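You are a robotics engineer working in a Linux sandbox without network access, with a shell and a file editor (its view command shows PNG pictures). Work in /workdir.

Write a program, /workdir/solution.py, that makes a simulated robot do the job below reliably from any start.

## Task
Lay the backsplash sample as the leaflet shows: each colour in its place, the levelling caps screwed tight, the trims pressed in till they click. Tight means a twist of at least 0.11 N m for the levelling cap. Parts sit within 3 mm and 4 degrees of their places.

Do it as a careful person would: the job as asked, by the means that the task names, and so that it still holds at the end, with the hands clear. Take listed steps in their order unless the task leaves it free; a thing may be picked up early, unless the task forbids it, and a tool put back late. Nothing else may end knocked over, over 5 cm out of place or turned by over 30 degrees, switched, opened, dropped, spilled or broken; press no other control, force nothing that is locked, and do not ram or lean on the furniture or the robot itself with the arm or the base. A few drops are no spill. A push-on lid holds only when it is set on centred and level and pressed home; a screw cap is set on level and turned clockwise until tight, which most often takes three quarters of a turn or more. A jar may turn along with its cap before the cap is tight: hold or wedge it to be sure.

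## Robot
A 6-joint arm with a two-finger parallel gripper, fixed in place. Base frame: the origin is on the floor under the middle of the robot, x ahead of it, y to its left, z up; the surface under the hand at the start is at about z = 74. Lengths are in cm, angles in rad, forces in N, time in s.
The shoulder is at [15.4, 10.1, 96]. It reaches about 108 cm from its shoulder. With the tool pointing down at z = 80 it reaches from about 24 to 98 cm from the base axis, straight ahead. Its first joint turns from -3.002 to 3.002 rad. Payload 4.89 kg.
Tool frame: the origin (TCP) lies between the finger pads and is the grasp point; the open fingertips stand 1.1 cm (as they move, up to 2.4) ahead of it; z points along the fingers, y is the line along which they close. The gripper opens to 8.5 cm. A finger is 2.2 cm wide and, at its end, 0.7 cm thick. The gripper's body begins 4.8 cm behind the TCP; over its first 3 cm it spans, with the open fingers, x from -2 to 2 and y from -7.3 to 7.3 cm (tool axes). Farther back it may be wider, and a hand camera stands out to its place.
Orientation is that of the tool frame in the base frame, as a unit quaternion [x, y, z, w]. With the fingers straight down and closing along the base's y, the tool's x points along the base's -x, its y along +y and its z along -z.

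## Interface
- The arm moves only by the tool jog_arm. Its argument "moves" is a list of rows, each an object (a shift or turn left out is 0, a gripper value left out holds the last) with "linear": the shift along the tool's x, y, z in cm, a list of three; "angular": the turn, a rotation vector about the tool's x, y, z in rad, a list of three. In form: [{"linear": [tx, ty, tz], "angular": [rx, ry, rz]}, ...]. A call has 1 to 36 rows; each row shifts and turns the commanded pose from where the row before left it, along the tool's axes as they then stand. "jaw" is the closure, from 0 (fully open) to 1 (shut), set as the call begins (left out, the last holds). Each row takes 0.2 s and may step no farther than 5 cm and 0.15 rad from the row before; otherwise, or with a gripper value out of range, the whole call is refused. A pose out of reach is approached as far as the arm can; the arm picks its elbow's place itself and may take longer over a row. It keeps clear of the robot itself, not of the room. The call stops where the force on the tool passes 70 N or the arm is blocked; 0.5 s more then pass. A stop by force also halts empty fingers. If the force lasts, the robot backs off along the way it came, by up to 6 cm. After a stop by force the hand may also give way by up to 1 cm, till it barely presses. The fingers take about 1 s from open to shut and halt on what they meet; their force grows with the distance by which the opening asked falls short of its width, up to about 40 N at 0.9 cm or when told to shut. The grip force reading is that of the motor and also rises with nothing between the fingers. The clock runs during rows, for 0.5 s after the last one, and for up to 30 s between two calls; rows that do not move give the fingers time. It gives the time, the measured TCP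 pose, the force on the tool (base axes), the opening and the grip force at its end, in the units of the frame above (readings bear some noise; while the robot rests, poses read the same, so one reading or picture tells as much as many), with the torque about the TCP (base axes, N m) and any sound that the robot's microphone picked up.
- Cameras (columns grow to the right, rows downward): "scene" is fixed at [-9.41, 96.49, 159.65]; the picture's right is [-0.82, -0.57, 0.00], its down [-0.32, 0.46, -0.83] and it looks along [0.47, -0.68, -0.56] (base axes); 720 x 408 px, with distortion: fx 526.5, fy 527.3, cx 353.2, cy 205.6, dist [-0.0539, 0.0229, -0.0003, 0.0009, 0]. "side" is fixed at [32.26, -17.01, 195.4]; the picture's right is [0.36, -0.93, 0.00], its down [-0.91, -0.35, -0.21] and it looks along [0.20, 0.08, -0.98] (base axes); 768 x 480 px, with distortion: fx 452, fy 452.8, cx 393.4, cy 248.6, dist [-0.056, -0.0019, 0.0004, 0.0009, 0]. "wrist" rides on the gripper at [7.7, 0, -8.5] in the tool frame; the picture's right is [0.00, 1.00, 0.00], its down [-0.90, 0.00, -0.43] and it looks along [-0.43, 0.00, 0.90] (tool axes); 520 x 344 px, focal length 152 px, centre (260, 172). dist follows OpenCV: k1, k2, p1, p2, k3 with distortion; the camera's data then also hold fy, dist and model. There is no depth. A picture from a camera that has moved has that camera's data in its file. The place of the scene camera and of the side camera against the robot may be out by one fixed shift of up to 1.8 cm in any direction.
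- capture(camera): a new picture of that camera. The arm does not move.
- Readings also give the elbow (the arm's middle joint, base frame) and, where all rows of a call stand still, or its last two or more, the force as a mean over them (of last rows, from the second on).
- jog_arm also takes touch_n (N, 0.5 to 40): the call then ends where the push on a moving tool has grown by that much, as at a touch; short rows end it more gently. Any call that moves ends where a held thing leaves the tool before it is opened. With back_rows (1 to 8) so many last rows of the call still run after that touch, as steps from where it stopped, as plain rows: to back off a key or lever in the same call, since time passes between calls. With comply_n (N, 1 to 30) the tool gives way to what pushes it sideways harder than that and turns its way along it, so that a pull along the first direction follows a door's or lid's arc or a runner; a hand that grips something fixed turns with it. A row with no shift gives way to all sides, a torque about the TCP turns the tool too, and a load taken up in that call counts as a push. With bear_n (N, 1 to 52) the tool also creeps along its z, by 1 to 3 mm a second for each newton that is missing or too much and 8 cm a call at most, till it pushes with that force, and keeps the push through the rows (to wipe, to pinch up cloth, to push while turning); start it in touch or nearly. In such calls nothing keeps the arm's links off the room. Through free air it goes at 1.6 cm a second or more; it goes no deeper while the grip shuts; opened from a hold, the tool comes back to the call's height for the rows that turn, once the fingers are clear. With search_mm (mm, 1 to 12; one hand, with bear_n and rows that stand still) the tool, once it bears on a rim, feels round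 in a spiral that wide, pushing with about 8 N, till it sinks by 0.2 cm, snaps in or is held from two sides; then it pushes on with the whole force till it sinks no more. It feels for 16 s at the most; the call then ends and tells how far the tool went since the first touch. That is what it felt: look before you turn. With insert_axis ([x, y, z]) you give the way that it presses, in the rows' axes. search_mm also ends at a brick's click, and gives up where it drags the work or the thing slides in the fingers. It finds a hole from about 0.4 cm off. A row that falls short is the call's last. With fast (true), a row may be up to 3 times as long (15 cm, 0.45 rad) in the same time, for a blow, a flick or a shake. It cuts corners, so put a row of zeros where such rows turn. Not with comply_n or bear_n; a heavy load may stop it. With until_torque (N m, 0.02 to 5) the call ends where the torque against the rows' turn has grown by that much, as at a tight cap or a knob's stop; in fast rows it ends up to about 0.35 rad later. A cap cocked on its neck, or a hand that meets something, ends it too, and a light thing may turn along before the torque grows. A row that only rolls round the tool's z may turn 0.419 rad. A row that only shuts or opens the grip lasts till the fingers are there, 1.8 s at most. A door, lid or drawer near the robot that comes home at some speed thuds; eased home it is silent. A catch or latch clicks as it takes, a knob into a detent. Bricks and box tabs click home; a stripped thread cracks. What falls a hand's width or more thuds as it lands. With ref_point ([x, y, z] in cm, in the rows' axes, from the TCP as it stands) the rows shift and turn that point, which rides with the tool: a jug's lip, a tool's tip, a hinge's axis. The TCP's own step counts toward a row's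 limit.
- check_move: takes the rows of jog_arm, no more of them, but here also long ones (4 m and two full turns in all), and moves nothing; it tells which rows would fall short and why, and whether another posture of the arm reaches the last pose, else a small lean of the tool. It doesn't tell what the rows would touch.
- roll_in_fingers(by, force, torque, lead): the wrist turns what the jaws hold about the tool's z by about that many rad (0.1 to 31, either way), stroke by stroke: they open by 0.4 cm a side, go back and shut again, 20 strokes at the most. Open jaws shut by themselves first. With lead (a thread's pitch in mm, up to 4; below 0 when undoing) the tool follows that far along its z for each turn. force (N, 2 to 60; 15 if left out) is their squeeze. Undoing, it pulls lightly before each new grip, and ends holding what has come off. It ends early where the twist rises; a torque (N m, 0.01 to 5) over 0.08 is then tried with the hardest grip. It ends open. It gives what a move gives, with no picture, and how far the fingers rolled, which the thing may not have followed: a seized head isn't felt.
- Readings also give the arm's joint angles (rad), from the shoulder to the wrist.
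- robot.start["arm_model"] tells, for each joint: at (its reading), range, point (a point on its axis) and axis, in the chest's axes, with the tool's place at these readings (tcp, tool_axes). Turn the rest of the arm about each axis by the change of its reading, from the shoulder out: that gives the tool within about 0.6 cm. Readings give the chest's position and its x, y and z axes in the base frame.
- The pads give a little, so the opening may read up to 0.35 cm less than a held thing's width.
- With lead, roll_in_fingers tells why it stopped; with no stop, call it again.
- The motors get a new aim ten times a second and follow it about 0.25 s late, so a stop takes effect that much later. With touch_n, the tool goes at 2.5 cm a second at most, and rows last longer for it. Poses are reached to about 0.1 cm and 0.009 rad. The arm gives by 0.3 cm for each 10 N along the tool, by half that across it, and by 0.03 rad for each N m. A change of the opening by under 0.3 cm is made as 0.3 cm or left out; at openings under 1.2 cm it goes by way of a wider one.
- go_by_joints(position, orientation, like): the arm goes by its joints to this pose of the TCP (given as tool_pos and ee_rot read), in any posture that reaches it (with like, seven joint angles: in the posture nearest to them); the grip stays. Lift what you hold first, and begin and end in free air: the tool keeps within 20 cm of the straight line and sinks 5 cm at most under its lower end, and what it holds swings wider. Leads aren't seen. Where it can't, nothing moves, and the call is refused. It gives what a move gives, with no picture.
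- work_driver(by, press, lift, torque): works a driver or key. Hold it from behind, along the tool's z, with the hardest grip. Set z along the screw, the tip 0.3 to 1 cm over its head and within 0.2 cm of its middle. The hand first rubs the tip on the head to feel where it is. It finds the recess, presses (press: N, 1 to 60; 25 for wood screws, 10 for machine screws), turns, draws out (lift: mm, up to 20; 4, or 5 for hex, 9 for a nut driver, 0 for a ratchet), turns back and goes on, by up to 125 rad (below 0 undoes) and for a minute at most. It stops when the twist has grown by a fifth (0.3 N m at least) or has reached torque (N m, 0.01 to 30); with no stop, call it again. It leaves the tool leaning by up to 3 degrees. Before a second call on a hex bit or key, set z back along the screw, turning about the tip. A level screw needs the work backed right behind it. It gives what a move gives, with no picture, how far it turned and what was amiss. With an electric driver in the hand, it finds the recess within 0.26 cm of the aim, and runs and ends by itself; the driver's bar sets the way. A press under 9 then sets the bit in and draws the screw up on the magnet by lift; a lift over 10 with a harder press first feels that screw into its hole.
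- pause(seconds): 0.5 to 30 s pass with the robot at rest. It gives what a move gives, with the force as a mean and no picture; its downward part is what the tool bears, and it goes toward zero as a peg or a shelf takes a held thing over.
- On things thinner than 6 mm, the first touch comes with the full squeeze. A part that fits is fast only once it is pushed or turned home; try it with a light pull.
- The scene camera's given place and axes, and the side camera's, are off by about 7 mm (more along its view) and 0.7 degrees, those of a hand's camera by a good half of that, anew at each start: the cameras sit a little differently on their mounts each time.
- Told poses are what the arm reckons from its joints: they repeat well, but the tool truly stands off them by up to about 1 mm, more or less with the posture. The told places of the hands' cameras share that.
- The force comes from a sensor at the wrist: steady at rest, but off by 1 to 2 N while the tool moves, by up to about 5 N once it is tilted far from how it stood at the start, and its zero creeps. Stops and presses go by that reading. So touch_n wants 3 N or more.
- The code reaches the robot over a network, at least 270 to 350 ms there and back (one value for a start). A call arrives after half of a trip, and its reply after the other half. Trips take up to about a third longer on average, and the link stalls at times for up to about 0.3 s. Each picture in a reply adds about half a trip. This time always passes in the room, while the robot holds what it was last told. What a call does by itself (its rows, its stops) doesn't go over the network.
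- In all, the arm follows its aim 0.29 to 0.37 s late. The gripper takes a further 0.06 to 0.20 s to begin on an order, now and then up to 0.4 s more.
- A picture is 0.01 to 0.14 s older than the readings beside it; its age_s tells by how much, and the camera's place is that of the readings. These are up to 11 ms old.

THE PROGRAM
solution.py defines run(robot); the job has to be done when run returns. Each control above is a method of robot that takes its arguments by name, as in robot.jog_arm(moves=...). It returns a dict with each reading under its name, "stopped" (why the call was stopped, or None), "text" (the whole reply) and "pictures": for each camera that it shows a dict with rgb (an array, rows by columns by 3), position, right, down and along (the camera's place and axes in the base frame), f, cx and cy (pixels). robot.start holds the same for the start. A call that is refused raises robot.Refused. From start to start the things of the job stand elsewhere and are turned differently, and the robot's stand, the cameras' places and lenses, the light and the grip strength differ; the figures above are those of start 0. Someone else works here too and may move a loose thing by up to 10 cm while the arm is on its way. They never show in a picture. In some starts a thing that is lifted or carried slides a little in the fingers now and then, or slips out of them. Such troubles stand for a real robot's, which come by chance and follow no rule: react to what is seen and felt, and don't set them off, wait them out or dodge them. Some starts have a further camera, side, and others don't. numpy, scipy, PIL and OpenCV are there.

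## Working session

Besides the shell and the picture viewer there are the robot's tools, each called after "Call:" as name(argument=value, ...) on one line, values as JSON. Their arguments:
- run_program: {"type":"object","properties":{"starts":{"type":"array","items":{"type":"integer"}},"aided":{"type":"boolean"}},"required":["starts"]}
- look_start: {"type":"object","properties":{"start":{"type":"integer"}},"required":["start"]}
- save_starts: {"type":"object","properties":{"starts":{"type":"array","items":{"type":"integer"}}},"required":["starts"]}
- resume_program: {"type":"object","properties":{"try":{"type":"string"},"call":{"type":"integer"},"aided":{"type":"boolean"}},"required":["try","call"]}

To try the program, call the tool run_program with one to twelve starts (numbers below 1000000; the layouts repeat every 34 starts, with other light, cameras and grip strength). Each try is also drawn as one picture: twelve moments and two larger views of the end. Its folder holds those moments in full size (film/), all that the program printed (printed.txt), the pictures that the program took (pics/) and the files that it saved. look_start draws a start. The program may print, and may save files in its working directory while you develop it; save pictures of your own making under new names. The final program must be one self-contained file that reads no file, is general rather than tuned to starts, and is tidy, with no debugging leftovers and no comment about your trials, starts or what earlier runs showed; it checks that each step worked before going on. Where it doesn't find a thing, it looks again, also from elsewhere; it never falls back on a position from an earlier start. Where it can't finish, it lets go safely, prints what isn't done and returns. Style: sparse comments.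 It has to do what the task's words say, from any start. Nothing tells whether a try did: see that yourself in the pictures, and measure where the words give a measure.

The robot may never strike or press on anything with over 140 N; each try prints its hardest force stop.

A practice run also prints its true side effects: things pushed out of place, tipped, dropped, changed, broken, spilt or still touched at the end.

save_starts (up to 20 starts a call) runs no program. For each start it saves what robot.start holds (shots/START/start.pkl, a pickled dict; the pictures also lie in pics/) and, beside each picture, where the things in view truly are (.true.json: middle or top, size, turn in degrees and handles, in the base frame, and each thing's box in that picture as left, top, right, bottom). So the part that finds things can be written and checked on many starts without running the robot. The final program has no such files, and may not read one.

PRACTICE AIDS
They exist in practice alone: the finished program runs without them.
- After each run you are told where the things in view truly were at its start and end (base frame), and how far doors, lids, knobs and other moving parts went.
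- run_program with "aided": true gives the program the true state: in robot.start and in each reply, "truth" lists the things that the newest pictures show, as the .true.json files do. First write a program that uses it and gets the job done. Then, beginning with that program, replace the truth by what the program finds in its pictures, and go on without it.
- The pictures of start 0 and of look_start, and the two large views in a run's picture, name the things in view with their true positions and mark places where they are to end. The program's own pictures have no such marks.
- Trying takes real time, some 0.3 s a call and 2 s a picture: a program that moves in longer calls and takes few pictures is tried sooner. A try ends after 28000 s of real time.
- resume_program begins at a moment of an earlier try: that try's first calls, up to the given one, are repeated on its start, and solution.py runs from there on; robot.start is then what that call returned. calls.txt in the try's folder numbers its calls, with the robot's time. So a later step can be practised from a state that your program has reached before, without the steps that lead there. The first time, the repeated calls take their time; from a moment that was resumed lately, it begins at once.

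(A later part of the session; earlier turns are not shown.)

View /workdir/v/s.png

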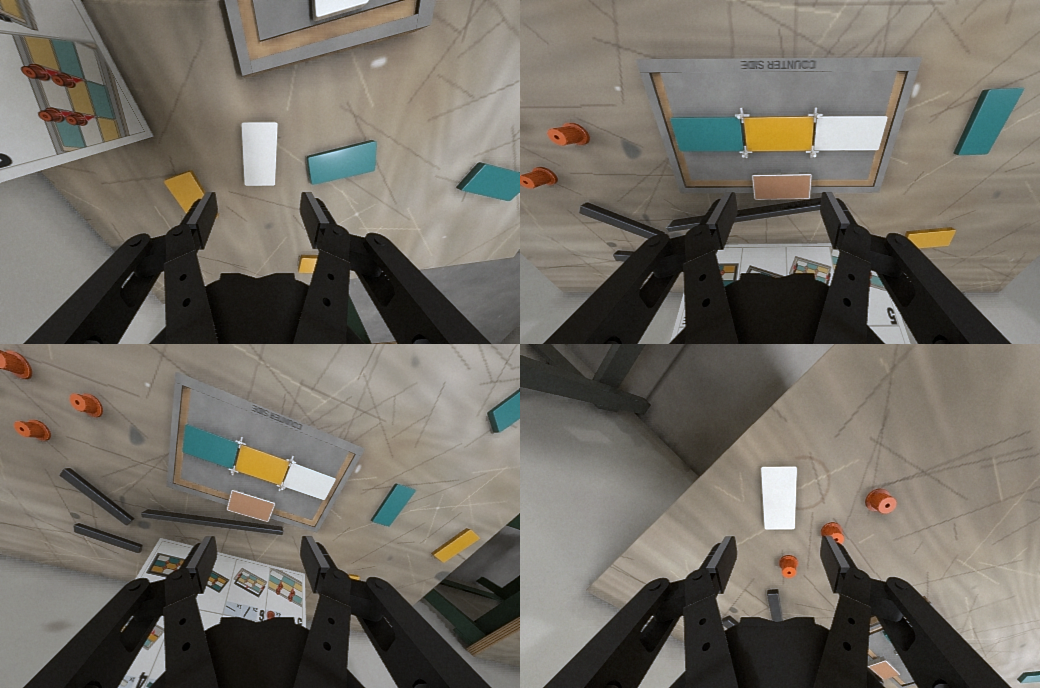

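Call:
run_program(starts=[104,106,109,113,116,117,118,120,125,127,129,133], aided=true)

```text
start 104: the program ran to its end; ended at 1658 s after 541 calls; force stops 0; side effects: none; picture: runs/028_start104/film.png
truly, at the start (base frame, cm): backsplash tile middle [15.9, 84.5, 74.5], turned 13.0 degrees; backsplash tile middle [30.4, 72.9, 74.5], turned 171.0 degrees; backsplash tile middle [40.5, 84.8, 74.5], turned -26.0 degrees; backsplash tile middle [66.3, 19.6, 74.5], turned 27.0 degrees; backsplash tile middle [24.4, 64.3, 74.5], turned 122.0 degrees; backsplash tile middle [-0.3, 53.6, 74.5], turned 58.0 degrees; backsplash tile middle [15.7, 58.4, 74.5], turned 144.0 degrees; backsplash tile middle [38.3, 23.2, 74.5], turned -108.0 degrees; backsplash tile middle [66.4, 6.7, 74.5], turned 36.0 degrees; levelling cap middle [84.4, 36.9, 75.3], turned 5.0 degrees; levelling cap middle [82.1, 29.4, 75.3], turned 100.0 degrees; levelling cap middle [57.2, 24.7, 75.3], turned 32.0 degrees; levelling cap middle [85.3, 15.7, 75.3], turned 154.0 degrees; long trim middle [55.8, 58.7, 75.2], turned -38.0 degrees; short trim middle [71.1, 30.8, 75.2], turned 43.0 degrees; short trim middle [80.2, 41.4, 74.7], turned -55.0 degrees
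truly, at the end (base frame, cm): backsplash tile middle [40.6, 55.4, 76.5], turned -45.0 degrees; backsplash tile middle [47.7, 33.2, 76.5], turned 135.0 degrees; backsplash tile middle [33.1, 47.8, 76.5], turned -45.0 degrees; backsplash tile middle [36.9, 51.6, 76.5], turned 135.0 degrees; backsplash tile middle [55.3, 40.8, 76.5], turned -45.0 degrees; backsplash tile middle [40.4, 40.5, 76.5], turned -45.0 degrees; backsplash tile middle [44.2, 44.3, 76.5], turned 135.0 degrees; backsplash tile middle [51.5, 37.0, 76.5], turned 135.0 degrees; backsplash tile middle [47.9, 48.1, 76.5], turned -45.0 degrees; levelling cap middle [46.0, 38.7, 78.3], turned -133.0 degrees; levelling cap middle [49.8, 42.5, 78.3], turned 24.0 degrees; levelling cap middle [42.4, 49.9, 78.3], turned -66.0 degrees; levelling cap middle [38.6, 46.0, 78.3], turned 96.0 degrees; long trim middle [50.4, 50.6, 76.8], turned -45.0 degrees; short trim middle [32.6, 55.8, 76.8], turned 135.0 degrees; short trim middle [55.8, 32.8, 76.8], turned 135.0 degrees

start 106: the program ran to its end; ended at 1899 s after 714 calls; force stops 0; side effects: none; picture: runs/028_start106/film.png
truly, at the start (base frame, cm): backsplash tile middle [53.6, 57.1, 74.5], turned 169.0 degrees; backsplash tile middle [82.7, 45.3, 74.5], turned 4.0 degrees; backsplash tile middle [82.3, 67.9, 74.5], turned -111.0 degrees; backsplash tile middle [47.1, -19.7, 74.5], turned 62.0 degrees; backsplash tile middle [54.4, 36.3, 74.5], turned -5.0 degrees; backsplash tile middle [62.1, 68.4, 74.5], turned -15.0 degrees; backsplash tile middle [74.6, 55.3, 74.5], turned 160.0 degrees; backsplash tile middle [47.0, -0.5, 74.5], turned 52.0 degrees; backsplash tile middle [57.0, -27.2, 74.5], turned -79.0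 degrees; levelling cap middle [88.0, -5.0, 75.3], turned -23.0 degrees; levelling cap middle [78.8, -5.7, 75.3], turned -176.0 degrees; levelling cap middle [77.9, -21.8, 75.3], turned -3.0 degrees; levelling cap middle [58.3, 0.8, 75.3], turned -89.0 degrees; long trim middle [87.1, 22.2, 75.2], turned -85.0 degrees; short trim middle [73.8, -13.5, 74.7], turned 88.0 degrees; short trim middle [93.8, -21.4, 74.7], turned 142.0 degrees
truly, at the end (base frame, cm): backsplash tile middle [77.9, 30.4, 76.5], turned -90.0 degrees; backsplash tile middle [72.6, 30.4, 76.5], turned 90.0 degrees; backsplash tile middle [67.1, 30.4, 76.5], turned -90.0 degrees; backsplash tile middle [78.0, 20.0, 76.5], turned 90.0 degrees; backsplash tile middle [72.6, 20.0, 76.5], turned 90.0 degrees; backsplash tile middle [67.3, 19.9, 76.5], turned 90.0 degrees; backsplash tile middle [78.1, 9.6, 76.5], turned 90.0 degrees; backsplash tile middle [72.7, 9.7, 76.5], turned 90.0 degrees; backsplash tile middle [67.3, 9.6, 76.5], turned -90.0 degrees; levelling cap middle [69.9, 14.8, 78.3], turned 59.0 degrees; levelling cap middle [75.3, 14.8, 78.3], turned -97.0 degrees; levelling cap middle [69.9, 25.2, 78.3], turned 97.0 degrees; levelling cap middle [75.3, 25.2, 78.3], turned -1.0 degrees; long trim middle [81.4, 20.0, 76.8], turned -90.0 degrees; short trim middle [72.6, 36.3, 76.8], turned -90.0 degrees; short trim middle [72.7, 3.7, 76.8], turned -90.0 degrees

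start 109: the program ran to its end; ended at 2478 s after 921 calls; force stops 0; side effects: none; picture: runs/028_start109/film.png
truly, at the start (base frame, cm): backsplash tile middle [66.2, 60.1, 74.5], turned -7.0 degrees; backsplash tile middle [61.7, 78.0, 74.5], turned -174.0 degrees; backsplash tile middle [42.3, 61.8, 74.5], turned -70.0 degrees; backsplash tile middle [49.6, 7.1, 74.5], turned -174.0 degrees; backsplash tile middle [76.6, 48.1, 74.5], turned -178.0 degrees; backsplash tile middle [74.6, 73.9, 74.5], turned 60.0 degrees; backsplash tile middle [83.9, 62.0, 74.5], turned 149.0 degrees; backsplash tile middle [82.0, 0.1, 74.5], turned 91.0 degrees; backsplash tile middle [63.8, -15.0, 74.5], turned 0.0 degrees; levelling cap middle [57.9, -1.4, 75.3], turned -144.0 degrees; levelling cap middle [77.0, -30.2, 75.3], turned -173.0 degrees; levelling cap middle [47.5, -6.8, 75.3], turned -35.0 degrees; levelling cap middle [50.4, -22.1, 75.3], turned 82.0 degrees; long trim middle [82.8, 25.3, 75.2], turned -93.0 degrees; short trim middle [75.0, -15.4, 74.7], turned -154.0 degrees; short trim middle [91.4, -10.5, 74.7], turned 105.0 degrees
truly, at the end (base frame, cm): backsplash tile middle [67.3, 14.7, 76.5], turned 90.0 degrees; backsplash tile middle [61.9, 14.8, 76.5], turned -91.0 degrees; backsplash tile middle [62.1, 35.5, 76.5], turned -91.0 degrees; backsplash tile middle [67.5, 35.4, 76.5], turned -90.0 degrees; backsplash tile middle [67.4, 25.1, 76.5], turned -90.0 degrees; backsplash tile middle [62.0, 25.1, 76.5], turned 90.0 degrees; backsplash tile middle [72.6, 14.7, 76.5], turned -91.0 degrees; backsplash tile middle [72.8, 35.4, 76.5], turned -91.0 degrees; backsplash tile middle [72.7, 25.1, 76.5], turned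 90.0 degrees; levelling cap middle [70.0, 19.9, 78.3], turned -61.0 degrees; levelling cap middle [64.6, 19.9, 78.3], turned 18.0 degrees; levelling cap middle [70.1, 30.3, 78.3], turned 47.0 degrees; levelling cap middle [64.7, 30.3, 78.3], turned -178.0 degrees; long trim middle [76.2, 25.0, 76.8], turned -90.0 degrees; short trim middle [67.5, 41.4, 76.8], turned 90.0 degrees; short trim middle [67.3, 8.7, 76.8], turned -90.0 degrees

start 113: the program ran to its end; ended at 1990 s after 754 calls; force stops 0; side effects: none; picture: runs/028_start113/film.png
truly, at the start (base frame, cm): backsplash tile middle [57.7, 64.5, 74.5], turned 4.0 degrees; backsplash tile middle [78.9, 54.2, 74.5], turned 3.0 degrees; backsplash tile middle [66.1, 85.2, 74.5], turned -55.0 degrees; backsplash tile middle [44.7, -6.8, 74.5], turned 50.0 degrees; backsplash tile middle [44.8, 53.0, 74.5], turned -125.0 degrees; backsplash tile middle [50.7, 74.7, 74.5], turned 82.0 degrees; backsplash tile middle [59.7, 55.1, 74.5], turned 7.0 degrees; backsplash tile middle [50.0, 5.8, 74.5], turned -13.0 degrees; backsplash tile middle [72.2, -1.7, 74.5], turned -174.0 degrees; levelling cap middle [84.0, -23.8, 75.3], turned -124.0 degrees; levelling cap middle [86.0, -6.2, 75.3], turned 107.0 degrees; levelling cap middle [61.0, -14.6, 75.3], turned 60.0 degrees; levelling cap middle [69.9, -17.3, 75.3], turned 7.0 degrees; long trim middle [79.1, 30.5, 75.2], turned -82.0 degrees; short trim middle [70.0, 7.4, 74.7], turned -83.0 degrees; short trim middle [89.9, 1.7, 74.7], turned 103.0 degrees
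truly, at the end (base frame, cm): backsplash tile middle [67.9, 40.3, 76.5], turned 90.0 degrees; backsplash tile middle [57.2, 19.6, 76.5], turned 90.0 degrees; backsplash tile middle [57.1, 40.3, 76.5], turned -90.0 degrees; backsplash tile middle [67.9, 29.9, 76.5], turned 90.0 degrees; backsplash tile middle [62.6, 29.9, 76.5], turned -90.0 degrees; backsplash tile middle [57.2, 30.0, 76.5], turned 90.0 degrees; backsplash tile middle [67.9, 19.6, 76.5], turned 90.0 degrees; backsplash tile middle [62.5, 19.6, 76.5], turned 90.0 degrees; backsplash tile middle [62.5, 40.3, 76.5], turned -90.0 degrees; levelling cap middle [59.8, 35.2, 78.3], turned -25.0 degrees; levelling cap middle [59.8, 24.8, 78.3], turned -176.0 degrees; levelling cap middle [65.2, 35.1, 78.3], turned 160.0 degrees; levelling cap middle [65.2, 24.7, 78.3], turned 112.0 degrees; long trim middle [71.4, 29.9, 76.8], turned -90.0 degrees; short trim middle [62.5, 13.6, 76.8], turned 90.0 degrees; short trim middle [62.6, 46.3, 76.8], turned -90.0 degrees

start 116: the program ran to its end; ended at 1559 s after 507 calls; force stops 0; side effects: none; picture: runs/028_start116/film.png
truly, at the start (base frame, cm): backsplash tile middle [86.4, -13.6, 74.5], turned -175.0 degrees; backsplash tile middle [82.7, -25.5, 74.5], turned 138.0 degrees; backsplash tile middle [108.4, -18.7, 74.5], turned -19.0 degrees; backsplash tile middle [54.3, -80.5, 74.5], turned 86.0 degrees; backsplash tile middle [56.3, -13.9, 74.5], turned -71.0 degrees; backsplash tile middle [94.6, -2.1, 74.5], turned 42.0 degrees; backsplash tile middle [94.8, -26.5, 74.5], turned -35.0 degrees; backsplash tile middle [37.5, -51.4, 74.5], turned -45.0 degrees; backsplash tile middle [24.1, -57.7, 74.5], turned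 -112.0 degrees; levelling cap middle [30.9, -32.3, 75.3], turned -149.0 degrees; levelling cap middle [36.8, -83.2, 75.3], turned -66.0 degrees; levelling cap middle [37.4, -60.5, 75.3], turned 45.0 degrees; levelling cap middle [32.5, -40.5, 75.3], turned -66.0 degrees; long trim middle [72.5, -48.5, 75.2], turned 43.0 degrees; short trim middle [43.0, -67.4, 75.2], turned -52.0 degrees; short trim middle [48.5, -69.7, 75.2], turned -45.0 degrees
truly, at the end (base frame, cm): backsplash tile middle [69.5, -33.5, 76.5], turned -135.0 degrees; backsplash tile middle [62.2, -40.9, 76.5], turned 45.0 degrees; backsplash tile middle [61.9, -25.9, 76.5], turned 45.0 degrees; backsplash tile middle [47.3, -40.6, 76.5], turned 45.0 degrees; backsplash tile middle [58.5, -37.1, 76.5], turned -135.0 degrees; backsplash tile middle [54.6, -33.3, 76.5], turned 45.0 degrees; backsplash tile middle [54.9, -48.2, 76.5], turned -135.0 degrees; backsplash tile middle [51.1, -44.4, 76.5], turned -135.0 degrees; backsplash tile middle [65.8, -29.7, 76.5], turned 45.0 degrees; levelling cap middle [56.7, -42.6, 78.3], turned 109.0 degrees; levelling cap middle [52.8, -38.8, 78.3], turned -141.0 degrees; levelling cap middle [60.2, -31.5, 78.3], turned -96.0 degrees; levelling cap middle [64.0, -35.3, 78.3], turned 39.0 degrees; long trim middle [64.7, -43.3, 76.8], turned 45.0 degrees; short trim middle [69.9, -25.5, 76.8], turned 45.0 degrees; short trim middle [46.9, -48.6, 76.8], turned 45.0 degrees

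start 117: the program ran to its end; ended at 1554 s after 528 calls; force stops 0; side effects: none; picture: runs/028_start117/film.png
truly, at the start (base frame, cm): backsplash tile middle [43.1, 38.1, 74.5], turned 25.0 degrees; backsplash tile middle [70.8, 35.8, 74.5], turned -15.0 degrees; backsplash tile middle [70.0, 52.0, 74.5], turned -51.0 degrees; backsplash tile middle [60.9, -27.1, 74.5], turned 101.0 degrees; backsplash tile middle [57.1, 38.1, 74.5], turned -16.0 degrees; backsplash tile middle [54.9, 56.4, 74.5], turned 74.0 degrees; backsplash tile middle [83.8, 40.1, 74.5], turned -109.0 degrees; backsplash tile middle [49.1, -21.5, 74.5], turned 86.0 degrees; backsplash tile middle [49.8, -38.6, 74.5], turned 13.0 degrees; levelling cap middle [59.8, -39.5, 75.3], turned -69.0 degrees; levelling cap middle [76.6, -33.2, 75.3], turned 143.0 degrees; levelling cap middle [75.2, -39.2, 75.3], turned 96.0 degrees; levelling cap middle [67.8, -37.7, 75.3], turned -75.0 degrees; long trim middle [81.4, 12.0, 75.2], turned -89.0 degrees; short trim middle [88.3, -20.2, 74.7], turned 4.0 degrees; short trim middle [77.4, -18.6, 74.7], turned -155.0 degrees
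truly, at the end (base frame, cm): backsplash tile middle [67.9, 20.4, 76.5], turned 90.0 degrees; backsplash tile middle [67.9, 10.1, 76.5], turned -90.0 degrees; backsplash tile middle [67.9, -0.3, 76.5], turned -90.0 degrees; backsplash tile middle [62.6, 20.4, 76.5], turned -90.0 degrees; backsplash tile middle [62.5, 10.0, 76.5], turned -90.0 degrees; backsplash tile middle [57.2, 10.1, 76.5], turned 90.0 degrees; backsplash tile middle [57.1, 20.4, 76.5], turned -90.0 degrees; backsplash tile middle [62.6, -0.3, 76.5], turned 90.0 degrees; backsplash tile middle [57.2, -0.3, 76.5], turned -90.0 degrees; levelling cap middle [65.2, 15.3, 78.3], turned -123.0 degrees; levelling cap middle [59.8, 15.3, 78.3], turned 1.0 degrees; levelling cap middle [59.8, 4.9, 78.3], turned 20.0 degrees; levelling cap middle [65.2, 4.9, 78.3], turned -150.0 degrees; long trim middle [71.4, 10.1, 76.8], turned -90.0 degrees; short trim middle [62.5, -6.3, 76.8], turned 90.0 degrees; short trim middle [62.5, 26.4, 76.8], turned 90.0 degrees

start 118: the program ran to its end; ended at 1646 s after 606 calls; force stops 0; side effects: none; picture: runs/028_start118/film.png
truly, at the start (base frame, cm): backsplash tile middle [5.2, 55.3, 74.5], turned -142.0 degrees; backsplash tile middle [19.6, 64.8, 74.5], turned -50.0 degrees; backsplash tile middle [36.8, 82.5, 74.5], turned -3.0 degrees; backsplash tile middle [53.8, 11.4, 74.5], turned -95.0 degrees; backsplash tile middle [9.4, 77.0, 74.5], turned 149.0 degrees; backsplash tile middle [-2.8, 64.2, 74.5], turned 77.0 degrees; backsplash tile middle [26.5, 94.5, 74.5], turned -31.0 degrees; backsplash tile middle [68.3, 25.2, 74.5], turned 15.0 degrees; backsplash tile middle [74.7, 0.4, 74.5], turned -68.0 degrees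; levelling cap middle [63.2, 31.9, 75.3], turned -32.0 degrees; levelling cap middle [87.1, 16.4, 75.3], turned 28.0 degrees; levelling cap middle [84.9, 32.6, 75.3], turned 44.0 degrees; levelling cap middle [78.2, 17.0, 75.3], turned -67.0 degrees; long trim middle [55.2, 55.2, 75.2], turned -45.0 degrees; short trim middle [75.1, 32.8, 75.2], turned 34.0 degrees; short trim middle [90.3, 41.2, 74.7], turned 18.0 degrees
truly, at the end (base frame, cm): backsplash tile middle [40.6, 55.4, 76.5], turned -45.0 degrees; backsplash tile middle [36.8, 51.6, 76.5], turned -45.0 degrees; backsplash tile middle [55.3, 40.8, 76.5], turned -45.0 degrees; backsplash tile middle [47.9, 48.1, 76.5], turned 135.0 degrees; backsplash tile middle [44.1, 44.3, 76.5], turned 135.0 degrees; backsplash tile middle [40.4, 40.5, 76.5], turned -45.0 degrees; backsplash tile middle [33.0, 47.8, 76.5], turned -45.0 degrees; backsplash tile middle [51.5, 36.9, 76.5], turned -45.0 degrees; backsplash tile middle [47.6, 33.1, 76.5], turned -45.0 degrees; levelling cap middle [42.4, 49.9, 78.3], turned -67.0 degrees; levelling cap middle [38.6, 46.1, 78.3], turned -49.0 degrees; levelling cap middle [45.9, 38.7, 78.3], turned -35.0 degrees; levelling cap middle [49.7, 42.5, 78.3], turned -141.0 degrees; long trim middle [50.4, 50.6, 76.8], turned -45.0 degrees; short trim middle [32.6, 55.8, 76.8], turned 135.0 degrees; short trim middle [55.7, 32.7, 76.8], turned 135.0 degrees

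start 120: the program ran to its end; ended at 1753 s after 597 calls; force stops 0; side effects: none; picture: runs/028_start120/film.png
truly, at the start (base frame, cm): backsplash tile middle [53.2, 79.4, 74.5], turned -177.0 degrees; backsplash tile middle [76.3, 52.1, 74.5], turned 97.0 degrees; backsplash tile middle [63.7, 72.9, 74.5], turned -100.0 degrees; backsplash tile middle [61.3, -10.5, 74.5], turned 107.0 degrees; backsplash tile middle [66.1, 53.6, 74.5], turned 20.0 degrees; backsplash tile middle [53.2, 55.8, 74.5], turned -80.0 degrees; backsplash tile middle [89.7, 62.0, 74.5], turned -30.0 degrees; backsplash tile middle [41.2, 9.3, 74.5], turned 55.0 degrees; backsplash tile middle [44.4, -15.7, 74.5], turned 168.0 degrees; levelling cap middle [67.3, -24.2, 75.3], turned -32.0 degrees; levelling cap middle [55.8, 1.1, 75.3], turned -73.0 degrees; levelling cap middle [60.5, -25.2, 75.3], turned 113.0 degrees; levelling cap middle [87.9, -0.7, 75.3], turned 28.0 degrees; long trim middle [81.4, 10.7, 75.2], turned -92.0 degrees; short trim middle [69.4, 3.7, 74.7], turned -89.0 degrees; short trim middle [77.7, -21.2, 74.7], turned -150.0 degrees
truly, at the end (base frame, cm): backsplash tile middle [57.2, 24.9, 76.5], turned -90.0 degrees; backsplash tile middle [57.2, 14.6, 76.5], turned 90.0 degrees; backsplash tile middle [67.9, 14.6, 76.5], turned -90.0 degrees; backsplash tile middle [62.5, 35.3, 76.5], turned -90.0 degrees; backsplash tile middle [62.6, 24.9, 76.5], turned 90.0 degrees; backsplash tile middle [67.9, 35.3, 76.5], turned -90.0 degrees; backsplash tile middle [57.1, 35.3, 76.5], turned 90.0 degrees; backsplash tile middle [62.6, 14.6, 76.5], turned 90.0 degrees; backsplash tile middle [67.9, 25.0, 76.5], turned -90.0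 degrees; levelling cap middle [59.8, 30.2, 78.3], turned 67.0 degrees; levelling cap middle [65.2, 30.2, 78.3], turned 127.0 degrees; levelling cap middle [65.2, 19.8, 78.3], turned -26.0 degrees; levelling cap middle [59.8, 19.8, 78.3], turned 63.0 degrees; long trim middle [71.4, 25.0, 76.8], turned -90.0 degrees; short trim middle [62.6, 8.6, 76.8], turned 90.0 degrees; short trim middle [62.5, 41.3, 76.8], turned 90.0 degrees

start 125: the program ran to its end; ended at 2097 s after 749 calls; force stops 1, the hardest at 139 N; side effects: none; picture: runs/028_start125/film.png
truly, at the start (base frame, cm): backsplash tile middle [60.9, 67.6, 74.5], turned -11.0 degrees; backsplash tile middle [88.5, 41.2, 74.5], turned -10.0 degrees; backsplash tile middle [81.8, 67.9, 74.5], turned 95.0 degrees; backsplash tile middle [61.7, -18.2, 74.5], turned -169.0 degrees; backsplash tile middle [57.6, 42.9, 74.5], turned -83.0 degrees; backsplash tile middle [70.3, 53.4, 74.5], turned 86.0 degrees; backsplash tile middle [89.5, 50.7, 74.5], turned 8.0 degrees; backsplash tile middle [74.9, -11.2, 74.5], turned 29.0 degrees; backsplash tile middle [64.0, -31.4, 74.5], turned 160.0 degrees; levelling cap middle [71.7, -39.0, 75.3], turned 79.0 degrees; levelling cap middle [54.1, -1.5, 75.3], turned -159.0 degrees; levelling cap middle [100.9, -15.6, 75.3], turned 101.0 degrees; levelling cap middle [73.3, -20.3, 75.3], turned -31.0 degrees; long trim middle [90.8, 11.6, 75.2], turned -107.0 degrees; short trim middle [92.3, -15.3, 74.7], turned -178.0 degrees; short trim middle [86.3, -15.5, 75.2], turned -15.0 degrees
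truly, at the end (base frame, cm): backsplash tile middle [67.1, 15.0, 76.5], turned 90.0 degrees; backsplash tile middle [67.1, 4.7, 76.5], turned -90.0 degrees; backsplash tile middle [67.1, 25.4, 76.5], turned 90.0 degrees; backsplash tile middle [72.5, 25.4, 76.5], turned -90.0 degrees; backsplash tile middle [72.5, 15.0, 76.5], turned -90.0 degrees; backsplash tile middle [77.8, 25.4, 76.5], turned 90.0 degrees; backsplash tile middle [77.9, 4.7, 76.5], turned -90.0 degrees; backsplash tile middle [72.6, 4.7, 76.5], turned -90.0 degrees; backsplash tile middle [77.8, 15.0, 76.5], turned 90.0 degrees; levelling cap middle [69.8, 20.2, 78.3], turned -178.0 degrees; levelling cap middle [75.2, 20.2, 78.3], turned -78.0 degrees; levelling cap middle [69.8, 9.8, 78.3], turned 90.0 degrees; levelling cap middle [75.2, 9.8, 78.3], turned -106.0 degrees; long trim middle [81.3, 15.0, 76.8], turned -90.0 degrees; short trim middle [72.5, -1.3, 76.8], turned 90.0 degrees; short trim middle [72.5, 31.4, 76.8], turned -90.0 degrees

start 127: the program ran to its end; ended at 1567 s after 518 calls; force stops 0; side effects: none; picture: runs/028_start127/film.png
truly, at the start (base frame, cm): backsplash tile middle [19.9, 69.0, 74.5], turned 38.0 degrees; backsplash tile middle [35.4, 77.9, 74.5], turned -6.0 degrees; backsplash tile middle [31.4, 89.4, 74.5], turned -148.0 degrees; backsplash tile middle [90.2, 18.1, 74.5], turned 56.0 degrees; backsplash tile middle [16.9, 46.2, 74.5], turned 73.0 degrees; backsplash tile middle [4.1, 65.1, 74.5], turned 63.0 degrees; backsplash tile middle [8.8, 87.1, 74.5], turned 150.0 degrees; backsplash tile middle [61.7, 14.0, 74.5], turned -119.0 degrees; backsplash tile middle [72.7, 12.9, 74.5], turned 50.0 degrees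; levelling cap middle [65.2, 23.9, 75.3], turned -37.0 degrees; levelling cap middle [48.0, 17.3, 75.3], turned -146.0 degrees; levelling cap middle [87.3, 38.5, 75.3], turned 64.0 degrees; levelling cap middle [66.4, -2.7, 75.3], turned 166.0 degrees; long trim middle [50.2, 58.2, 75.2], turned -47.0 degrees; short trim middle [70.0, 29.6, 75.2], turned 36.0 degrees; short trim middle [71.9, 37.4, 75.2], turned 54.0 degrees
truly, at the end (base frame, cm): backsplash tile middle [40.5, 55.3, 76.5], turned 135.0 degrees; backsplash tile middle [47.9, 48.0, 76.5], turned -45.0 degrees; backsplash tile middle [33.0, 47.7, 76.5], turned -45.0 degrees; backsplash tile middle [47.7, 33.1, 76.5], turned -45.0 degrees; backsplash tile middle [44.1, 44.2, 76.5], turned -44.0 degrees; backsplash tile middle [40.3, 40.4, 76.5], turned -45.0 degrees; backsplash tile middle [55.2, 40.7, 76.5], turned -45.0 degrees; backsplash tile middle [51.5, 36.9, 76.5], turned 135.0 degrees; backsplash tile middle [36.7, 51.5, 76.5], turned 135.0 degrees; levelling cap middle [49.7, 42.5, 78.3], turned -112.0 degrees; levelling cap middle [42.3, 49.8, 78.3], turned 136.0 degrees; levelling cap middle [45.9, 38.6, 78.3], turned 34.0 degrees; levelling cap middle [38.5, 45.9, 78.3], turned 113.0 degrees; long trim middle [50.3, 50.5, 76.8], turned -45.0 degrees; short trim middle [32.5, 55.7, 76.8], turned 135.0 degrees; short trim middle [55.7, 32.7, 76.8], turned 135.0 degrees

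start 129: the program ran to its end; ended at 1786 s after 612 calls; force stops 0; side effects: none; picture: runs/028_start129/film.png
truly, at the start (base frame, cm): backsplash tile middle [56.2, 44.3, 74.5], turned 16.0 degrees; backsplash tile middle [89.5, 41.3, 74.5], turned -78.0 degrees; backsplash tile middle [65.2, 61.1, 74.5], turned -36.0 degrees; backsplash tile middle [41.4, -22.3, 74.5], turned -12.0 degrees; backsplash tile middle [63.5, 33.5, 74.5], turned 7.0 degrees; backsplash tile middle [41.7, 59.3, 74.5], turned 76.0 degrees; backsplash tile middle [73.4, 44.3, 74.5], turned -141.0 degrees; backsplash tile middle [53.9, -19.2, 74.5], turned 22.0 degrees; backsplash tile middle [70.8, -40.1, 74.5], turned -10.0 degrees; levelling cap middle [65.6, -20.3, 75.3], turned -166.0 degrees; levelling cap middle [59.2, -42.5, 75.3], turned 110.0 degrees; levelling cap middle [80.3, -17.0, 75.3], turned 9.0 degrees; levelling cap middle [69.6, -13.4, 75.3], turned 32.0 degrees; long trim middle [77.2, 11.2, 75.2], turned -90.0 degrees; short trim middle [57.4, -33.6, 74.7], turned 92.0 degrees; short trim middle [87.8, -30.1, 74.7], turned -121.0 degrees
truly, at the end (base frame, cm): backsplash tile middle [67.8, 20.5, 76.5], turned 90.0 degrees; backsplash tile middle [57.1, -0.3, 76.5], turned -90.0 degrees; backsplash tile middle [57.1, 20.4, 76.5], turned 90.0 degrees; backsplash tile middle [62.4, 20.4, 76.5], turned 90.0 degrees; backsplash tile middle [62.4, 10.1, 76.5], turned -90.0 degrees; backsplash tile middle [57.1, 10.1, 76.5], turned 90.0 degrees; backsplash tile middle [67.9, -0.3, 76.5], turned 90.0 degrees; backsplash tile middle [62.5, -0.3, 76.5], turned -90.0 degrees; backsplash tile middle [67.8, 10.1, 76.5], turned -90.0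 degrees; levelling cap middle [65.1, 15.3, 78.3], turned -62.0 degrees; levelling cap middle [59.7, 15.3, 78.3], turned 53.0 degrees; levelling cap middle [59.8, 4.9, 78.3], turned -87.0 degrees; levelling cap middle [65.2, 4.9, 78.3], turned -39.0 degrees; long trim middle [71.3, 10.1, 76.8], turned -90.0 degrees; short trim middle [62.4, 26.4, 76.8], turned -90.0 degrees; short trim middle [62.5, -6.3, 76.8], turned 90.0 degrees

start 133: the program ran to its end; ended at 1503 s after 517 calls; force stops 0; side effects: none; picture: runs/028_start133/film.png
truly, at the start (base frame, cm): backsplash tile middle [58.2, 53.5, 74.5], turned -137.0 degrees; backsplash tile middle [75.2, 38.8, 74.5], turned -180.0 degrees; backsplash tile middle [74.2, 57.3, 74.5], turned 2.0 degrees; backsplash tile middle [66.0, -20.3, 74.5], turned -169.0 degrees; backsplash tile middle [61.9, 39.6, 74.5], turned 180.0 degrees; backsplash tile middle [67.7, 67.6, 74.5], turned -71.0 degrees; backsplash tile middle [76.5, 48.6, 74.5], turned 13.0 degrees; backsplash tile middle [60.3, -11.0, 74.5], turned -22.0 degrees; backsplash tile middle [48.3, -34.5, 74.5], turned 111.0 degrees; levelling cap middle [72.2, -8.9, 75.3], turned 29.0 degrees; levelling cap middle [83.3, -0.3, 75.3], turned 175.0 degrees; levelling cap middle [56.1, -29.8, 75.3], turned -89.0 degrees; levelling cap middle [63.8, -29.6, 75.3], turned 51.0 degrees; long trim middle [78.0, 4.7, 75.2], turned -86.0 degrees; short trim middle [78.1, -34.4, 74.7], turned 169.0 degrees; short trim middle [89.2, -15.8, 74.7], turned -11.0 degrees
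truly, at the end (base frame, cm): backsplash tile middle [67.9, 25.4, 76.5], turned -90.0 degrees; backsplash tile middle [67.8, 15.0, 76.5], turned -90.0 degrees; backsplash tile middle [57.1, 25.4, 76.5], turned 90.0 degrees; backsplash tile middle [62.4, 25.4, 76.5], turned -90.0 degrees; backsplash tile middle [62.5, 15.0, 76.5], turned -90.0 degrees; backsplash tile middle [57.1, 15.0, 76.5], turned -90.0 degrees; backsplash tile middle [67.8, 4.7, 76.5], turned -90.0 degrees; backsplash tile middle [62.5, 4.7, 76.5], turned -90.0 degrees; backsplash tile middle [57.1, 4.7, 76.5], turned 90.0 degrees; levelling cap middle [59.8, 20.2, 78.3], turned 112.0 degrees; levelling cap middle [59.8, 9.8, 78.3], turned 80.0 degrees; levelling cap middle [65.2, 20.2, 78.3], turned 18.0 degrees; levelling cap middle [65.2, 9.8, 78.3], turned -23.0 degrees; long trim middle [71.3, 15.0, 76.8], turned -90.0 degrees; short trim middle [62.5, 31.4, 76.8], turned 90.0 degrees; short trim middle [62.4, -1.3, 76.8], turned 90.0 degrees
```

```bash
cd /workdir && python3 sum.py 028; python3 k16.py 028 | tail -13
```

```text
## start104 c229 STRAY teal tile p51 at [-38.1, -24.9, -1.4] fill 0.93 err [0.1, 0.0, 0.0] yaw -0 tilt 3/0 f-amber s0.25 P2.19/T/31.6/2.07 s0.19 P2.18/T/16.6/2.06 R-1 s0.11 P2.2/T/18.0/2.06 c541 END 1657.9 FIN n16 e0.13 y0.4  | 
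## start106 
 c158 PROBLEM lay_rows the amber tile is not between the fingers c172 STRAY amber tile p38 at [-31.8, 7.1, -1.5] fill 0.98 err [0.1, 0.2, -0.0] yaw 0 tilt 2/0 f-amber 
 c259 PROBLEM lay_rows the amber tile left the fingers c260 LOST tile [-31.2, -4.9, 6.2] c272 STRAY amber tile p53 at [-39.7, -4.2, -1.4] fill 0.96 err [0.0, 0.2, 0.1] yaw -0 tilt 2/0 s0.43 s0.09 P2.16/T/28.9/2.03 R-1 s0.0 P2.03/F/54.5/2.01 R-1 R-1 s0.08 P2.15/T/14.7/2.04 c572 track [-0.03, 0.01] 0.41 0.86 0.75 R-1 s0.11 P2.03/F/51.5/2.05 R-1 R-1 seat-short*4 s-0.15 seat-short*3 P2.16/T/16.4/2.05 c714 END 1898.5 FIN n16 e0.10 y0.5  | 
## start109 
 c83 PROBLEM lay_rows the teal tile left the fingers c84 LOST tile [-35.1, -1.3, 3.7] c96 STRAY teal tile p27 at [-35.2, -1.3, -1.5] fill 0.98 err [-0.1, 0.1, -0.0] yaw 0 tilt 1/0 
 c103 PROBLEM lay_rows the teal tile left the fingers c104 LOST tile [-35.1, -1.3, 3.4] c116 STRAY teal tile p33 at [-35.2, -1.4, -1.4] fill 0.98 err [-0.1, 0.0, 0.1] yaw -1 tilt 4/0 f-amber f-teal c324 STRAY amber tile p76 at [-36.7, -25.4, -1.3] fill 0.93 err [-0.1, 0.0, 0.2] yaw -0 tilt 1/0 f-white 
 c477 PROBLEM screw_cap the cap does not sit on its post c486 track [-0.07, -0.14] -0.44 0.97 0.93 c494 STRAY cap p101 at [6.3, -17.7, -0.6] fill 0.87 err [0.0, -0.0, 0.2] yaw -7 tilt 3/0 s0.08 P2.14/T/29.0/2.02 R-1 s0.14 P2.14/T/14.7/2.0 R-1 s0.42 s0.02 P2.0/F/53.8/2.0 R-1 R-1 s0.84 s0.8 s0.73 seat-short*6 P2.29/F/53.6/2.29 
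 c729 PROBLEM fit_trim the short trim does not go down c742 STRAY short trim p119 at [16.9, -0.3, 1.0] fill 0.80 err [0.1, -0.4, 0.0] yaw -3 tilt 37/2 f-shortS s0.74 s0.65 s0.5 seat-short*5 P2.3/F/53.0/2.3 
 c806 PROBLEM fit_trim the short trim does not go down c819 STRAY short trim p126 at [16.8, 0.1, 1.1] fill 0.78 err [0.2, -0.5, 0.1] yaw -2 tilt 35/2 f-shortS 
 c826 PROBLEM fit_trim the short trim left the fingers c827 LOST short [24.0, 0.0, 4.3] c839 STRAY short trim p131 at [27.1, -0.5, -1.3] fill 0.76 err [0.2, -0.0, 0.0] yaw 0 tilt 9/90 R-1 s0.83 s0.65 s0.49 seat-short*6 P2.13/T/17.0/2.03 c921 END 2477.8 FIN n16 e0.10 y0.6  | 
## start113 
 c60 PROBLEM lay_rows the white tile is not between the fingers c73 STRAY white tile p24 at [28.8, 0.8, -1.1] fill 0.97 err [-0.0, 0.0, 0.3] yaw 1 tilt 7/0 
 c158 PROBLEM lay_rows the teal tile left the fingers c159 LOST tile [-22.8, 0.7, 6.2] c171 STRAY teal tile p41 at [-29.5, -2.9, -0.8] fill 0.96 err [0.1, 0.1, 0.1] yaw 0 tilt 19/14 f-tealS 
 c259 PROBLEM lay_rows the teal tile left the fingers c260 LOST tile [-19.5, -8.6, 6.2] c272 STRAY teal tile p55 at [-26.5, -9.6, -1.5] fill 0.98 err [0.0, -0.1, -0.1] yaw 0 tilt 1/0 f-amber 
 c311 PROBLEM lay_rows the amber tile left the fingers c312 LOST tile [-17.4, -6.4, 6.2] c324 STRAY amber tile p65 at [-23.9, -5.0, -1.2] fill 0.96 err [-0.0, -0.1, 0.3] yaw -1 tilt 4/0 c355 hold tile white [0.02, -0.07, -0.2] [0.0, 0.052, 0.001] 0.85 s0.2 P2.15/T/30.3/2.03 R1 s0.18 P2.02/F/56.0/2.01 R1 R1 seat-short*4 s0.48 s-0.06 seat-short*6 
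 c643 PROBLEM fit_trim the short trim does not go down into its groove c660 STRAY short trim p97 at [-23.7, 0.3, -0.5] fill 0.50 err [0.1, -0.1, 0.3] yaw 0 tilt 3/0 R1 s0.33 s0.23 P2.15/T/14.6/2.03 s0.04 P2.16/T/17.0/2.02 c754 END 1989.4 FIN n16 e0.13 y0.2  | 
## start116 f-amber f-white s0.17 P2.12/T/29.0/1.97 s0.08 P2.1/T/22.8/1.98 s0.16 P2.09/T/16.8/1.97 c507 END 1558.7 FIN n16 e0.09 y0.2  | 
## start117 c268 pushed (0, -1) 1 0.57 0.59 True s0.09 P2.13/T/30.4/2.05 R-1 s0.07 P2.13/T/14.9/2.03 R-1 s0.17 P2.13/T/17.3/2.03 c528 END 1553.5 FIN n16 e0.14 y0.2  | 
## start118 seat-tile*2 f-amber s0.27 P2.12/T/31.5/2.02 s0.15 P2.15/T/16.6/2.02 c472 STRAY short trim p72 at [34.6, 30.1, -0.9] fill 0.98 err [-0.4, 0.0, 0.3] yaw -1 tilt 5/90 f-short R1 s0.57 s0.33 s0.14 P2.01/F/53.4/2.01 R1 R1 s0.19 P2.14/T/14.9/2.02 c606 END 1646.1 FIN n16 e0.10 y0.1  | 
## start120 f-amber c187 pushed (0, 1) 1 0.76 0.59 True f-teal f-amber 
 c288 PROBLEM lay_rows the white tile left the fingers c289 LOST tile [10.7, -6.7, 6.3] c301 STRAY white tile p53 at [6.2, -6.0, 1.5] fill 0.97 err [-0.0, -0.1, 0.2] yaw -1 tilt 12/9 f-whiteS c322 STRAY white tile p58 at [2.9, -18.0, -1.2] fill 0.98 err [-0.0, -0.0, 0.3] yaw -1 tilt 8/0 s0.08 P2.13/T/29.7/2.03 R-1 s0.27 P2.13/T/14.7/2.02 c537 track [-0.0, -0.05] 0.43 0.93 0.75 R-1 s0.11 P2.12/T/17.0/2.02 c597 END 1752.9 FIN n16 e0.13 y0.4  | 
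## start125 
 c62 PROBLEM lay_rows the white tile left the fingers c63 LOST tile [-9.9, -0.3, 6.3] c75 STRAY white tile p24 at [-2.1, -1.2, 2.5] fill 0.98 err [-0.0, 0.0, 0.0] yaw -1 tilt 24/22 f-whiteS c96 STRAY white tile p29 at [-2.2, -15.6, -1.2] fill 0.98 err [-0.0, 0.0, 0.3] yaw 1 tilt 8/0 c183 hold tile teal [-0.41, 0.01, -0.18] [-0.0, -0.024, 0.001] 0.92 f-amber f-amber c328 pushed (0, -1) 1 0.58 0.55 True f-cap c444 STRAY cap p76 at [29.6, 0.3, -0.6] fill 0.90 err [0.0, -0.0, 0.1] yaw -73 tilt 2/0 s0.09 P2.19/T/29.4/2.08 s0.87 s0.78 s0.65 seat-short*6 
 c545 PROBLEM fit_trim the trim is not in its groove c558 STRAY short trim p87 at [-16.4, -0.9, 1.0] fill 0.76 err [0.0, 0.1, -0.0] yaw 1 tilt 8/2 f-shortS 
 c565 PROBLEM fit_trim the short trim left the fingers c566 LOST short [-24.1, 0.1, 4.2] c578 STRAY short trim p92 at [-26.4, 0.1, -1.3] fill 0.70 err [0.1, -0.0, -0.0] yaw 1 tilt 3/90 R-1 s0.34 s0.05 P2.07/F/54.7/2.06 R-1 R-1 s0.12 P2.17/T/14.0/2.08 R-1 s0.1 P2.17/T/15.7/2.08 c749 END 2096.6 FIN n16 e0.11 y0.1  | 
## start127 
 c39 PROBLEM lay_rows the amber tile is not between the fingers c52 STRAY amber tile p21 at [-20.7, -23.5, -1.6] fill 0.88 err [0.0, 0.0, -0.1] yaw 0 tilt 0/0 f-amber c384 track [-0.01, -0.07] 0.36 0.92 0.85 s0.06 P2.12/T/30.7/2.01 s0.09 P2.12/T/14.6/2.0 c472 track [-0.13, -0.05] 0.13 0.93 0.85 s0.39 s0.16 P2.14/T/16.4/1.99 c518 END 1567.1 FIN n16 e0.12 y0.5  | 
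## start129 
 c60 PROBLEM lay_rows the white tile is not between the fingers c73 STRAY white tile p24 at [25.0, -22.3, -1.2] fill 0.95 err [-0.1, 0.1, 0.2] yaw -0 tilt 7/0 f-white c383 track [-0.04, -0.04] 0.31 0.92 0.82 seat-long*2 s0.02 P2.16/T/30.9/2.07 R-1 s0.02 P2.05/F/53.2/2.05 R-1 R-1 s0.06 P2.18/T/17.6/2.06 R-1 s0.17 P2.17/T/18.0/2.05 c612 END 1785.6 FIN n16 e0.12 y0.4 ['long_trim 0.07 8.78 0.9 -0.4 0', 'short_trim -16.29 -0.01 0.9 -0.4 0', 'short_trim 16.41 -0.12 0.9 -0.4 0'] | 
## start133 s0.11 P2.19/T/32.2/2.08 R-1 s0.13 P2.16/T/17.1/2.07 R-1 s0.16 P2.17/T/18.4/2.07 c517 END 1502.6 FIN n16 e0.11 y0.0  | 
028_start104 bias [ 0.06 -0.09] centre [0.12 0.21] abs 0.02+-0.04 rel 0.02+-0.16 true max 0.01
028_start106 bias [ 0.17 -0.09] centre [0.02 0.07] abs -0.03+-0.07 rel -0.03+-0.08 true max 0.11
028_start109 bias [0.08 0.04] centre [ 0.04 -0.  ] abs -0.01+-0.08 rel -0.01+-0.09 true max 0.06
028_start113 bias [-0.04 -0.1 ] centre [0.03 0.17] abs -0.01+-0.05 rel -0.01+-0.13 true max 0.01
028_start116 bias [0.05 0.01] centre [0.07 0.08] abs -0.01+-0.06 rel -0.01+-0.08 true max 0.02
028_start117 bias [ 0.06 -0.1 ] centre [ 0.14 -0.02] abs -0.00+-0.06 rel -0.00+-0.15 true max 0.00
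028_start118 bias [ 0.06 -0.02] centre [-0.    0.04] abs -0.02+-0.09 rel -0.02+-0.06 true max 0.08
028_start120 bias [-0.05 -0.08] centre [ 0.06 -0.03] abs 0.00+-0.07 rel 0.00+-0.11 true max 0.01
028_start125 bias [-0.   -0.07] centre [0.04 0.06] abs 0.01+-0.10 rel 0.01+-0.07 true max 0.01
028_start127 bias [ 0.01 -0.03] centre [0.09 0.02] abs -0.01+-0.08 rel -0.01+-0.11 true max -0.00
028_start129 bias [ 0.01 -0.06] centre [ 0.05 -0.08] abs -0.01+-0.05 rel -0.01+-0.10 true max 0.06
028_start133 bias [ 0.05 -0.03] centre [ 0.04 -0.03] abs 0.00+-0.05 rel 0.00+-0.07 true max 0.00
-0.004272241534919281 0.06937974553832364 -0.1600005019735827 -0.004272241534919282 0.10582810548973355 -0.24972720055610687 -0.038019425131747386 0.049433923421817454
```

```bash
cd /workdir && grep -n -i 'force\|passed' runs/028_start125/log.txt | grep -v 'changed by as' | head; awk '/c505 /,/c546 /' runs/028_start125/log.txt | cut -c1-175; grep -i 'stop' runs/028_start125/calls.txt | grep -v 'changed by' | head -5
```

```text
97:  c83 t207 touch<sink p [54.78, 17.96, 77.27] y1.277 F [2.2, 0.5, 2.5] T [-0.02, 0.08, -0.02] op 3.14/0 stopped in row 9: the force on the tool passed its limit at  
  c505 t1548 grip<pick p [86.35, -15.54, 76.61] y1.304 F [0.7, -0.1, 0.2] T [-0.02, 0.06, 0.0] op 1.41/34  
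  c506 t1550 grip<pick p [86.34, -15.54, 76.62] y1.304 F [0.6, -0.1, 0.2] T [-0.02, 0.05, 0.0] op 1.98/0  
  c507 t1552 pick<take p [86.38, -15.55, 77.95] y1.304 F [0.8, -0.4, -0.6] T [0.03, 0.06, -0.02] op 1.98/0  
  c508 t1554 grip<pick p [86.38, -15.55, 77.94] y1.304 F [1.2, -0.4, -0.5] T [0.04, 0.11, -0.02] op 1.41/35  
  c509 t1555 rise<pick p [86.36, -15.54, 80.99] y1.304 F [0.3, -0.5, -1.7] T [0.06, 0.0, -0.03] op 1.41/35  
  c510 t1560 go<bring p [71.68, 31.3, 81.42] y0.004 F [0.6, -0.2, -1.0] T [0.03, 0.04, 0.02] op 1.41/34  
  c511 t1562 bring<seat_trim p [71.68, 31.3, 81.42] y0.004 F [0.5, -0.1, -1.1] T [0.01, 0.04, 0.03] op 1.41/35  
  c512 t1564 touch<seat_trim p [71.85, 31.31, 80.72] y0.004 F [0.5, -0.3, -0.8] T [0.02, 0.03, 0.02] op 1.41/35  
  c513 t1567 touch<sink p [71.77, 31.38, 79.75] y0.004 F [0.7, 0.7, -2.2] T [0.02, 0.08, -0.01] op 1.41/35 stopped in row 9: the force on the tool changed by as much a 
seat short 0 0.05 F [0.2, 0.8, -1.1] spot [-2.5, -1.1] Tz -3.9
  c514 t1568 seat_trim<fit_trim p [71.74, 31.33, 79.82] y0.006 F [1.6, 2.0, -2.2] T [0.17, 0.11, 0.03] op 1.41/35  
  c515 t1570 touch<seat_trim p [71.85, 31.34, 79.78] y0.006 F [1.3, 0.3, -1.8] T [0.07, 0.08, 0.0] op 1.41/34 stopped in row 4: the force on the tool changed by as much a 
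slid 0.87 [0.8, 0.4, -0.7]
  c516 t1572 touch<seat_trim p [71.94, 31.35, 79.79] y0.006 F [0.7, 0.2, -1.2] T [0.06, 0.01, 0.0] op 1.41/35 stopped in row 4: the force on the tool changed by as much a 
slid 0.78 [0.2, 0.3, -0.1]
  c517 t1573 touch<seat_trim p [72.07, 31.34, 79.77] y0.004 F [1.2, 0.7, -0.8] T [0.03, 0.05, 0.0] op 1.41/35 stopped in row 4: the force on the tool changed by as much a 
slid 0.65 [0.7, 0.8, 0.3]
  c518 t1575 touch<seat_trim p [71.87, 31.29, 79.91] y0.004 F [3.1, -0.4, 2.1] T [0.09, 0.32, 0.0] op 1.41/35  
  c519 t1577 touch<sink p [71.85, 31.35, 79.7] y0.008 F [0.8, -0.1, 0.1] T [0.04, 0.12, -0.04] op 1.41/34 stopped in row 5: the force on the tool changed by as much a 
  c520 t1579 seat<seat_trim p [71.84, 31.35, 79.7] y0.006 F [-1.0, 2.7, 5.0] T [0.18, 0.04, 0.02] op 1.41/35  
seat short 0 0.26 F [-1.5, 2.8, 6.1] spot [0.3, 1.0] Tz -2.9
  c521 t1581 rise<seat p [71.8, 31.32, 79.85] y0.006 F [0.3, 0.7, -2.3] T [0.17, 0.07, 0.04] op 1.41/35  
  c522 t1582 seat<seat_trim p [71.75, 31.39, 79.95] y0.000 F [0.6, -0.8, -1.3] T [0.11, 0.06, 0.0] op 1.41/35  
  c523 t1584 touch<sink p [71.76, 31.38, 79.69] y-0.000 F [0.9, -0.2, 0.5] T [0.06, -0.15, 0.03] op 1.41/35 stopped in row 6: the force on the tool changed by as much a 
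  c524 t1587 seat<seat_trim p [71.78, 31.39, 79.69] y0.000 F [-0.7, -1.1, 6.5] T [0.08, 0.16, 0.02] op 1.41/35  
seat short 1 0.25 F [-1.2, -1.0, 7.6] spot [-1.7, 1.5] Tz -0.2
  c525 t1588 rise<seat p [71.78, 31.36, 79.84] y0.000 F [0.7, 0.0, -1.0] T [0.04, 0.08, 0.03] op 1.41/34  
  c526 t1590 seat<seat_trim p [71.69, 31.31, 79.91] y0.004 F [0.8, 2.6, -1.3] T [0.16, 0.14, 0.11] op 1.41/35  
  c527 t1591 touch<sink p [71.66, 31.32, 79.71] y0.002 F [1.6, 2.3, -2.1] T [0.13, -0.02, 0.05] op 1.41/35 stopped in row 5: the force on the tool changed by as much a 
  c528 t1594 seat<seat_trim p [71.67, 31.34, 79.68] y0.004 F [-1.1, 3.5, 3.3] T [0.16, -0.01, -0.01] op 1.41/35  
seat short 2 0.24 F [-1.6, 3.6, 4.4] spot [1.8, 0.1] Tz -7.0
  c529 t1596 rise<seat p [71.66, 31.33, 79.74] y0.004 F [0.9, 3.9, -3.4] T [0.22, -0.02, -0.01] op 1.41/35  
  c530 t1597 seat<seat_trim p [71.63, 31.32, 79.92] y0.004 F [1.1, 1.2, -2.2] T [0.1, 0.19, 0.08] op 1.41/35  
  c531 t1599 touch<sink p [71.61, 31.34, 79.67] y0.004 F [0.7, 0.5, 1.0] T [0.0, 0.36, 0.06] op 1.41/36 stopped in row 6: the force on the tool changed by as much a 
  c532 t1601 seat<seat_trim p [71.63, 31.34, 79.66] y0.004 F [-0.2, -0.2, 6.7] T [-0.02, 0.5, 0.03] op 1.41/34  
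seat short 3 0.23 F [-0.7, -0.1, 7.8] spot [-6.5, -0.3] Tz 0.1
  c533 t1603 rise<seat p [71.59, 31.36, 79.8] y0.004 F [0.1, 1.8, -1.8] T [0.13, 0.1, 0.03] op 1.41/35  
  c534 t1604 seat<seat_trim p [71.66, 31.33, 79.95] y0.006 F [0.0, 1.2, -1.7] T [0.11, 0.09, 0.1] op 1.41/35  
  c535 t1606 touch<sink p [71.64, 31.35, 79.65] y0.000 F [-0.1, 0.7, 0.6] T [0.03, -0.04, 0.07] op 1.41/34 stopped in row 6: the force on the tool changed by as much a 
  c536 t1609 seat<seat_trim p [71.63, 31.35, 79.64] y0.000 F [-0.6, -0.1, 6.8] T [0.06, 0.35, 0.11] op 1.41/35  
seat short 4 0.2 F [-1.1, 0.0, 7.9] spot [-4.2, 0.7] Tz 8.0
  c537 t1610 rise<seat p [71.61, 31.33, 79.75] y0.000 F [-0.4, 2.2, -2.0] T [0.06, 0.08, 0.13] op 1.41/35  
  c538 t1612 seat<seat_trim p [71.58, 31.33, 79.84] y0.002 F [1.3, 3.1, -2.7] T [0.1, 0.02, 0.13] op 1.41/35  
  c539 t1614 touch<sink p [71.58, 31.35, 79.64] y-0.002 F [0.1, 0.4, 0.2] T [0.03, -0.08, 0.05] op 1.41/35 stopped in row 6: the force on the tool changed by as much a 
  c540 t1616 seat<seat_trim p [71.56, 31.35, 79.63] y-0.000 F [-1.2, 0.3, 7.1] T [-0.02, 0.2, 0.11] op 1.41/35  
seat short 5 0.19 F [-1.7, 0.4, 8.2] spot [-2.1, -0.5] Tz 7.7
  c541 t1619 grip<let_go p [71.54, 31.36, 79.63] y-0.002 F [0.2, -0.2, -0.5] T [0.03, -0.02, 0.01] op 2.53/0  
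  c542 t1621 rise<let_go p [71.57, 31.25, 81.77] y-0.002 F [0.4, -0.2, -0.4] T [0.02, 0.02, 0.01] op 2.53/0  
  c543 t1623 grip<feel p [71.58, 31.24, 81.78] y-0.002 F [0.7, 0.0, -0.5] T [0.0, 0.05, 0.0] op 0.00/26  
  c544 t1624 feel<press p [72.45, 31.28, 81.41] y-0.002 F [0.4, -0.5, -0.2] T [0.05, 0.02, 0.02] op 0.00/26  
  c545 t1626 touch<feel p [72.48, 31.29, 80.68] y-0.002 F [1.0, -0.1, 0.3] T [-0.01, 0.09, 0.01] op 0.00/26 stopped in row 8: the force on the tool changed by as much a 
PROBLEM fit_trim the trim is not in its groove
  c546 t1628 recover<_run_code p [72.48, 31.29, 80.68] y-0.002 F [0.7, 0.1, 0.1] T [-0.04, 0.07, 0.0] op 0.00/26  
```

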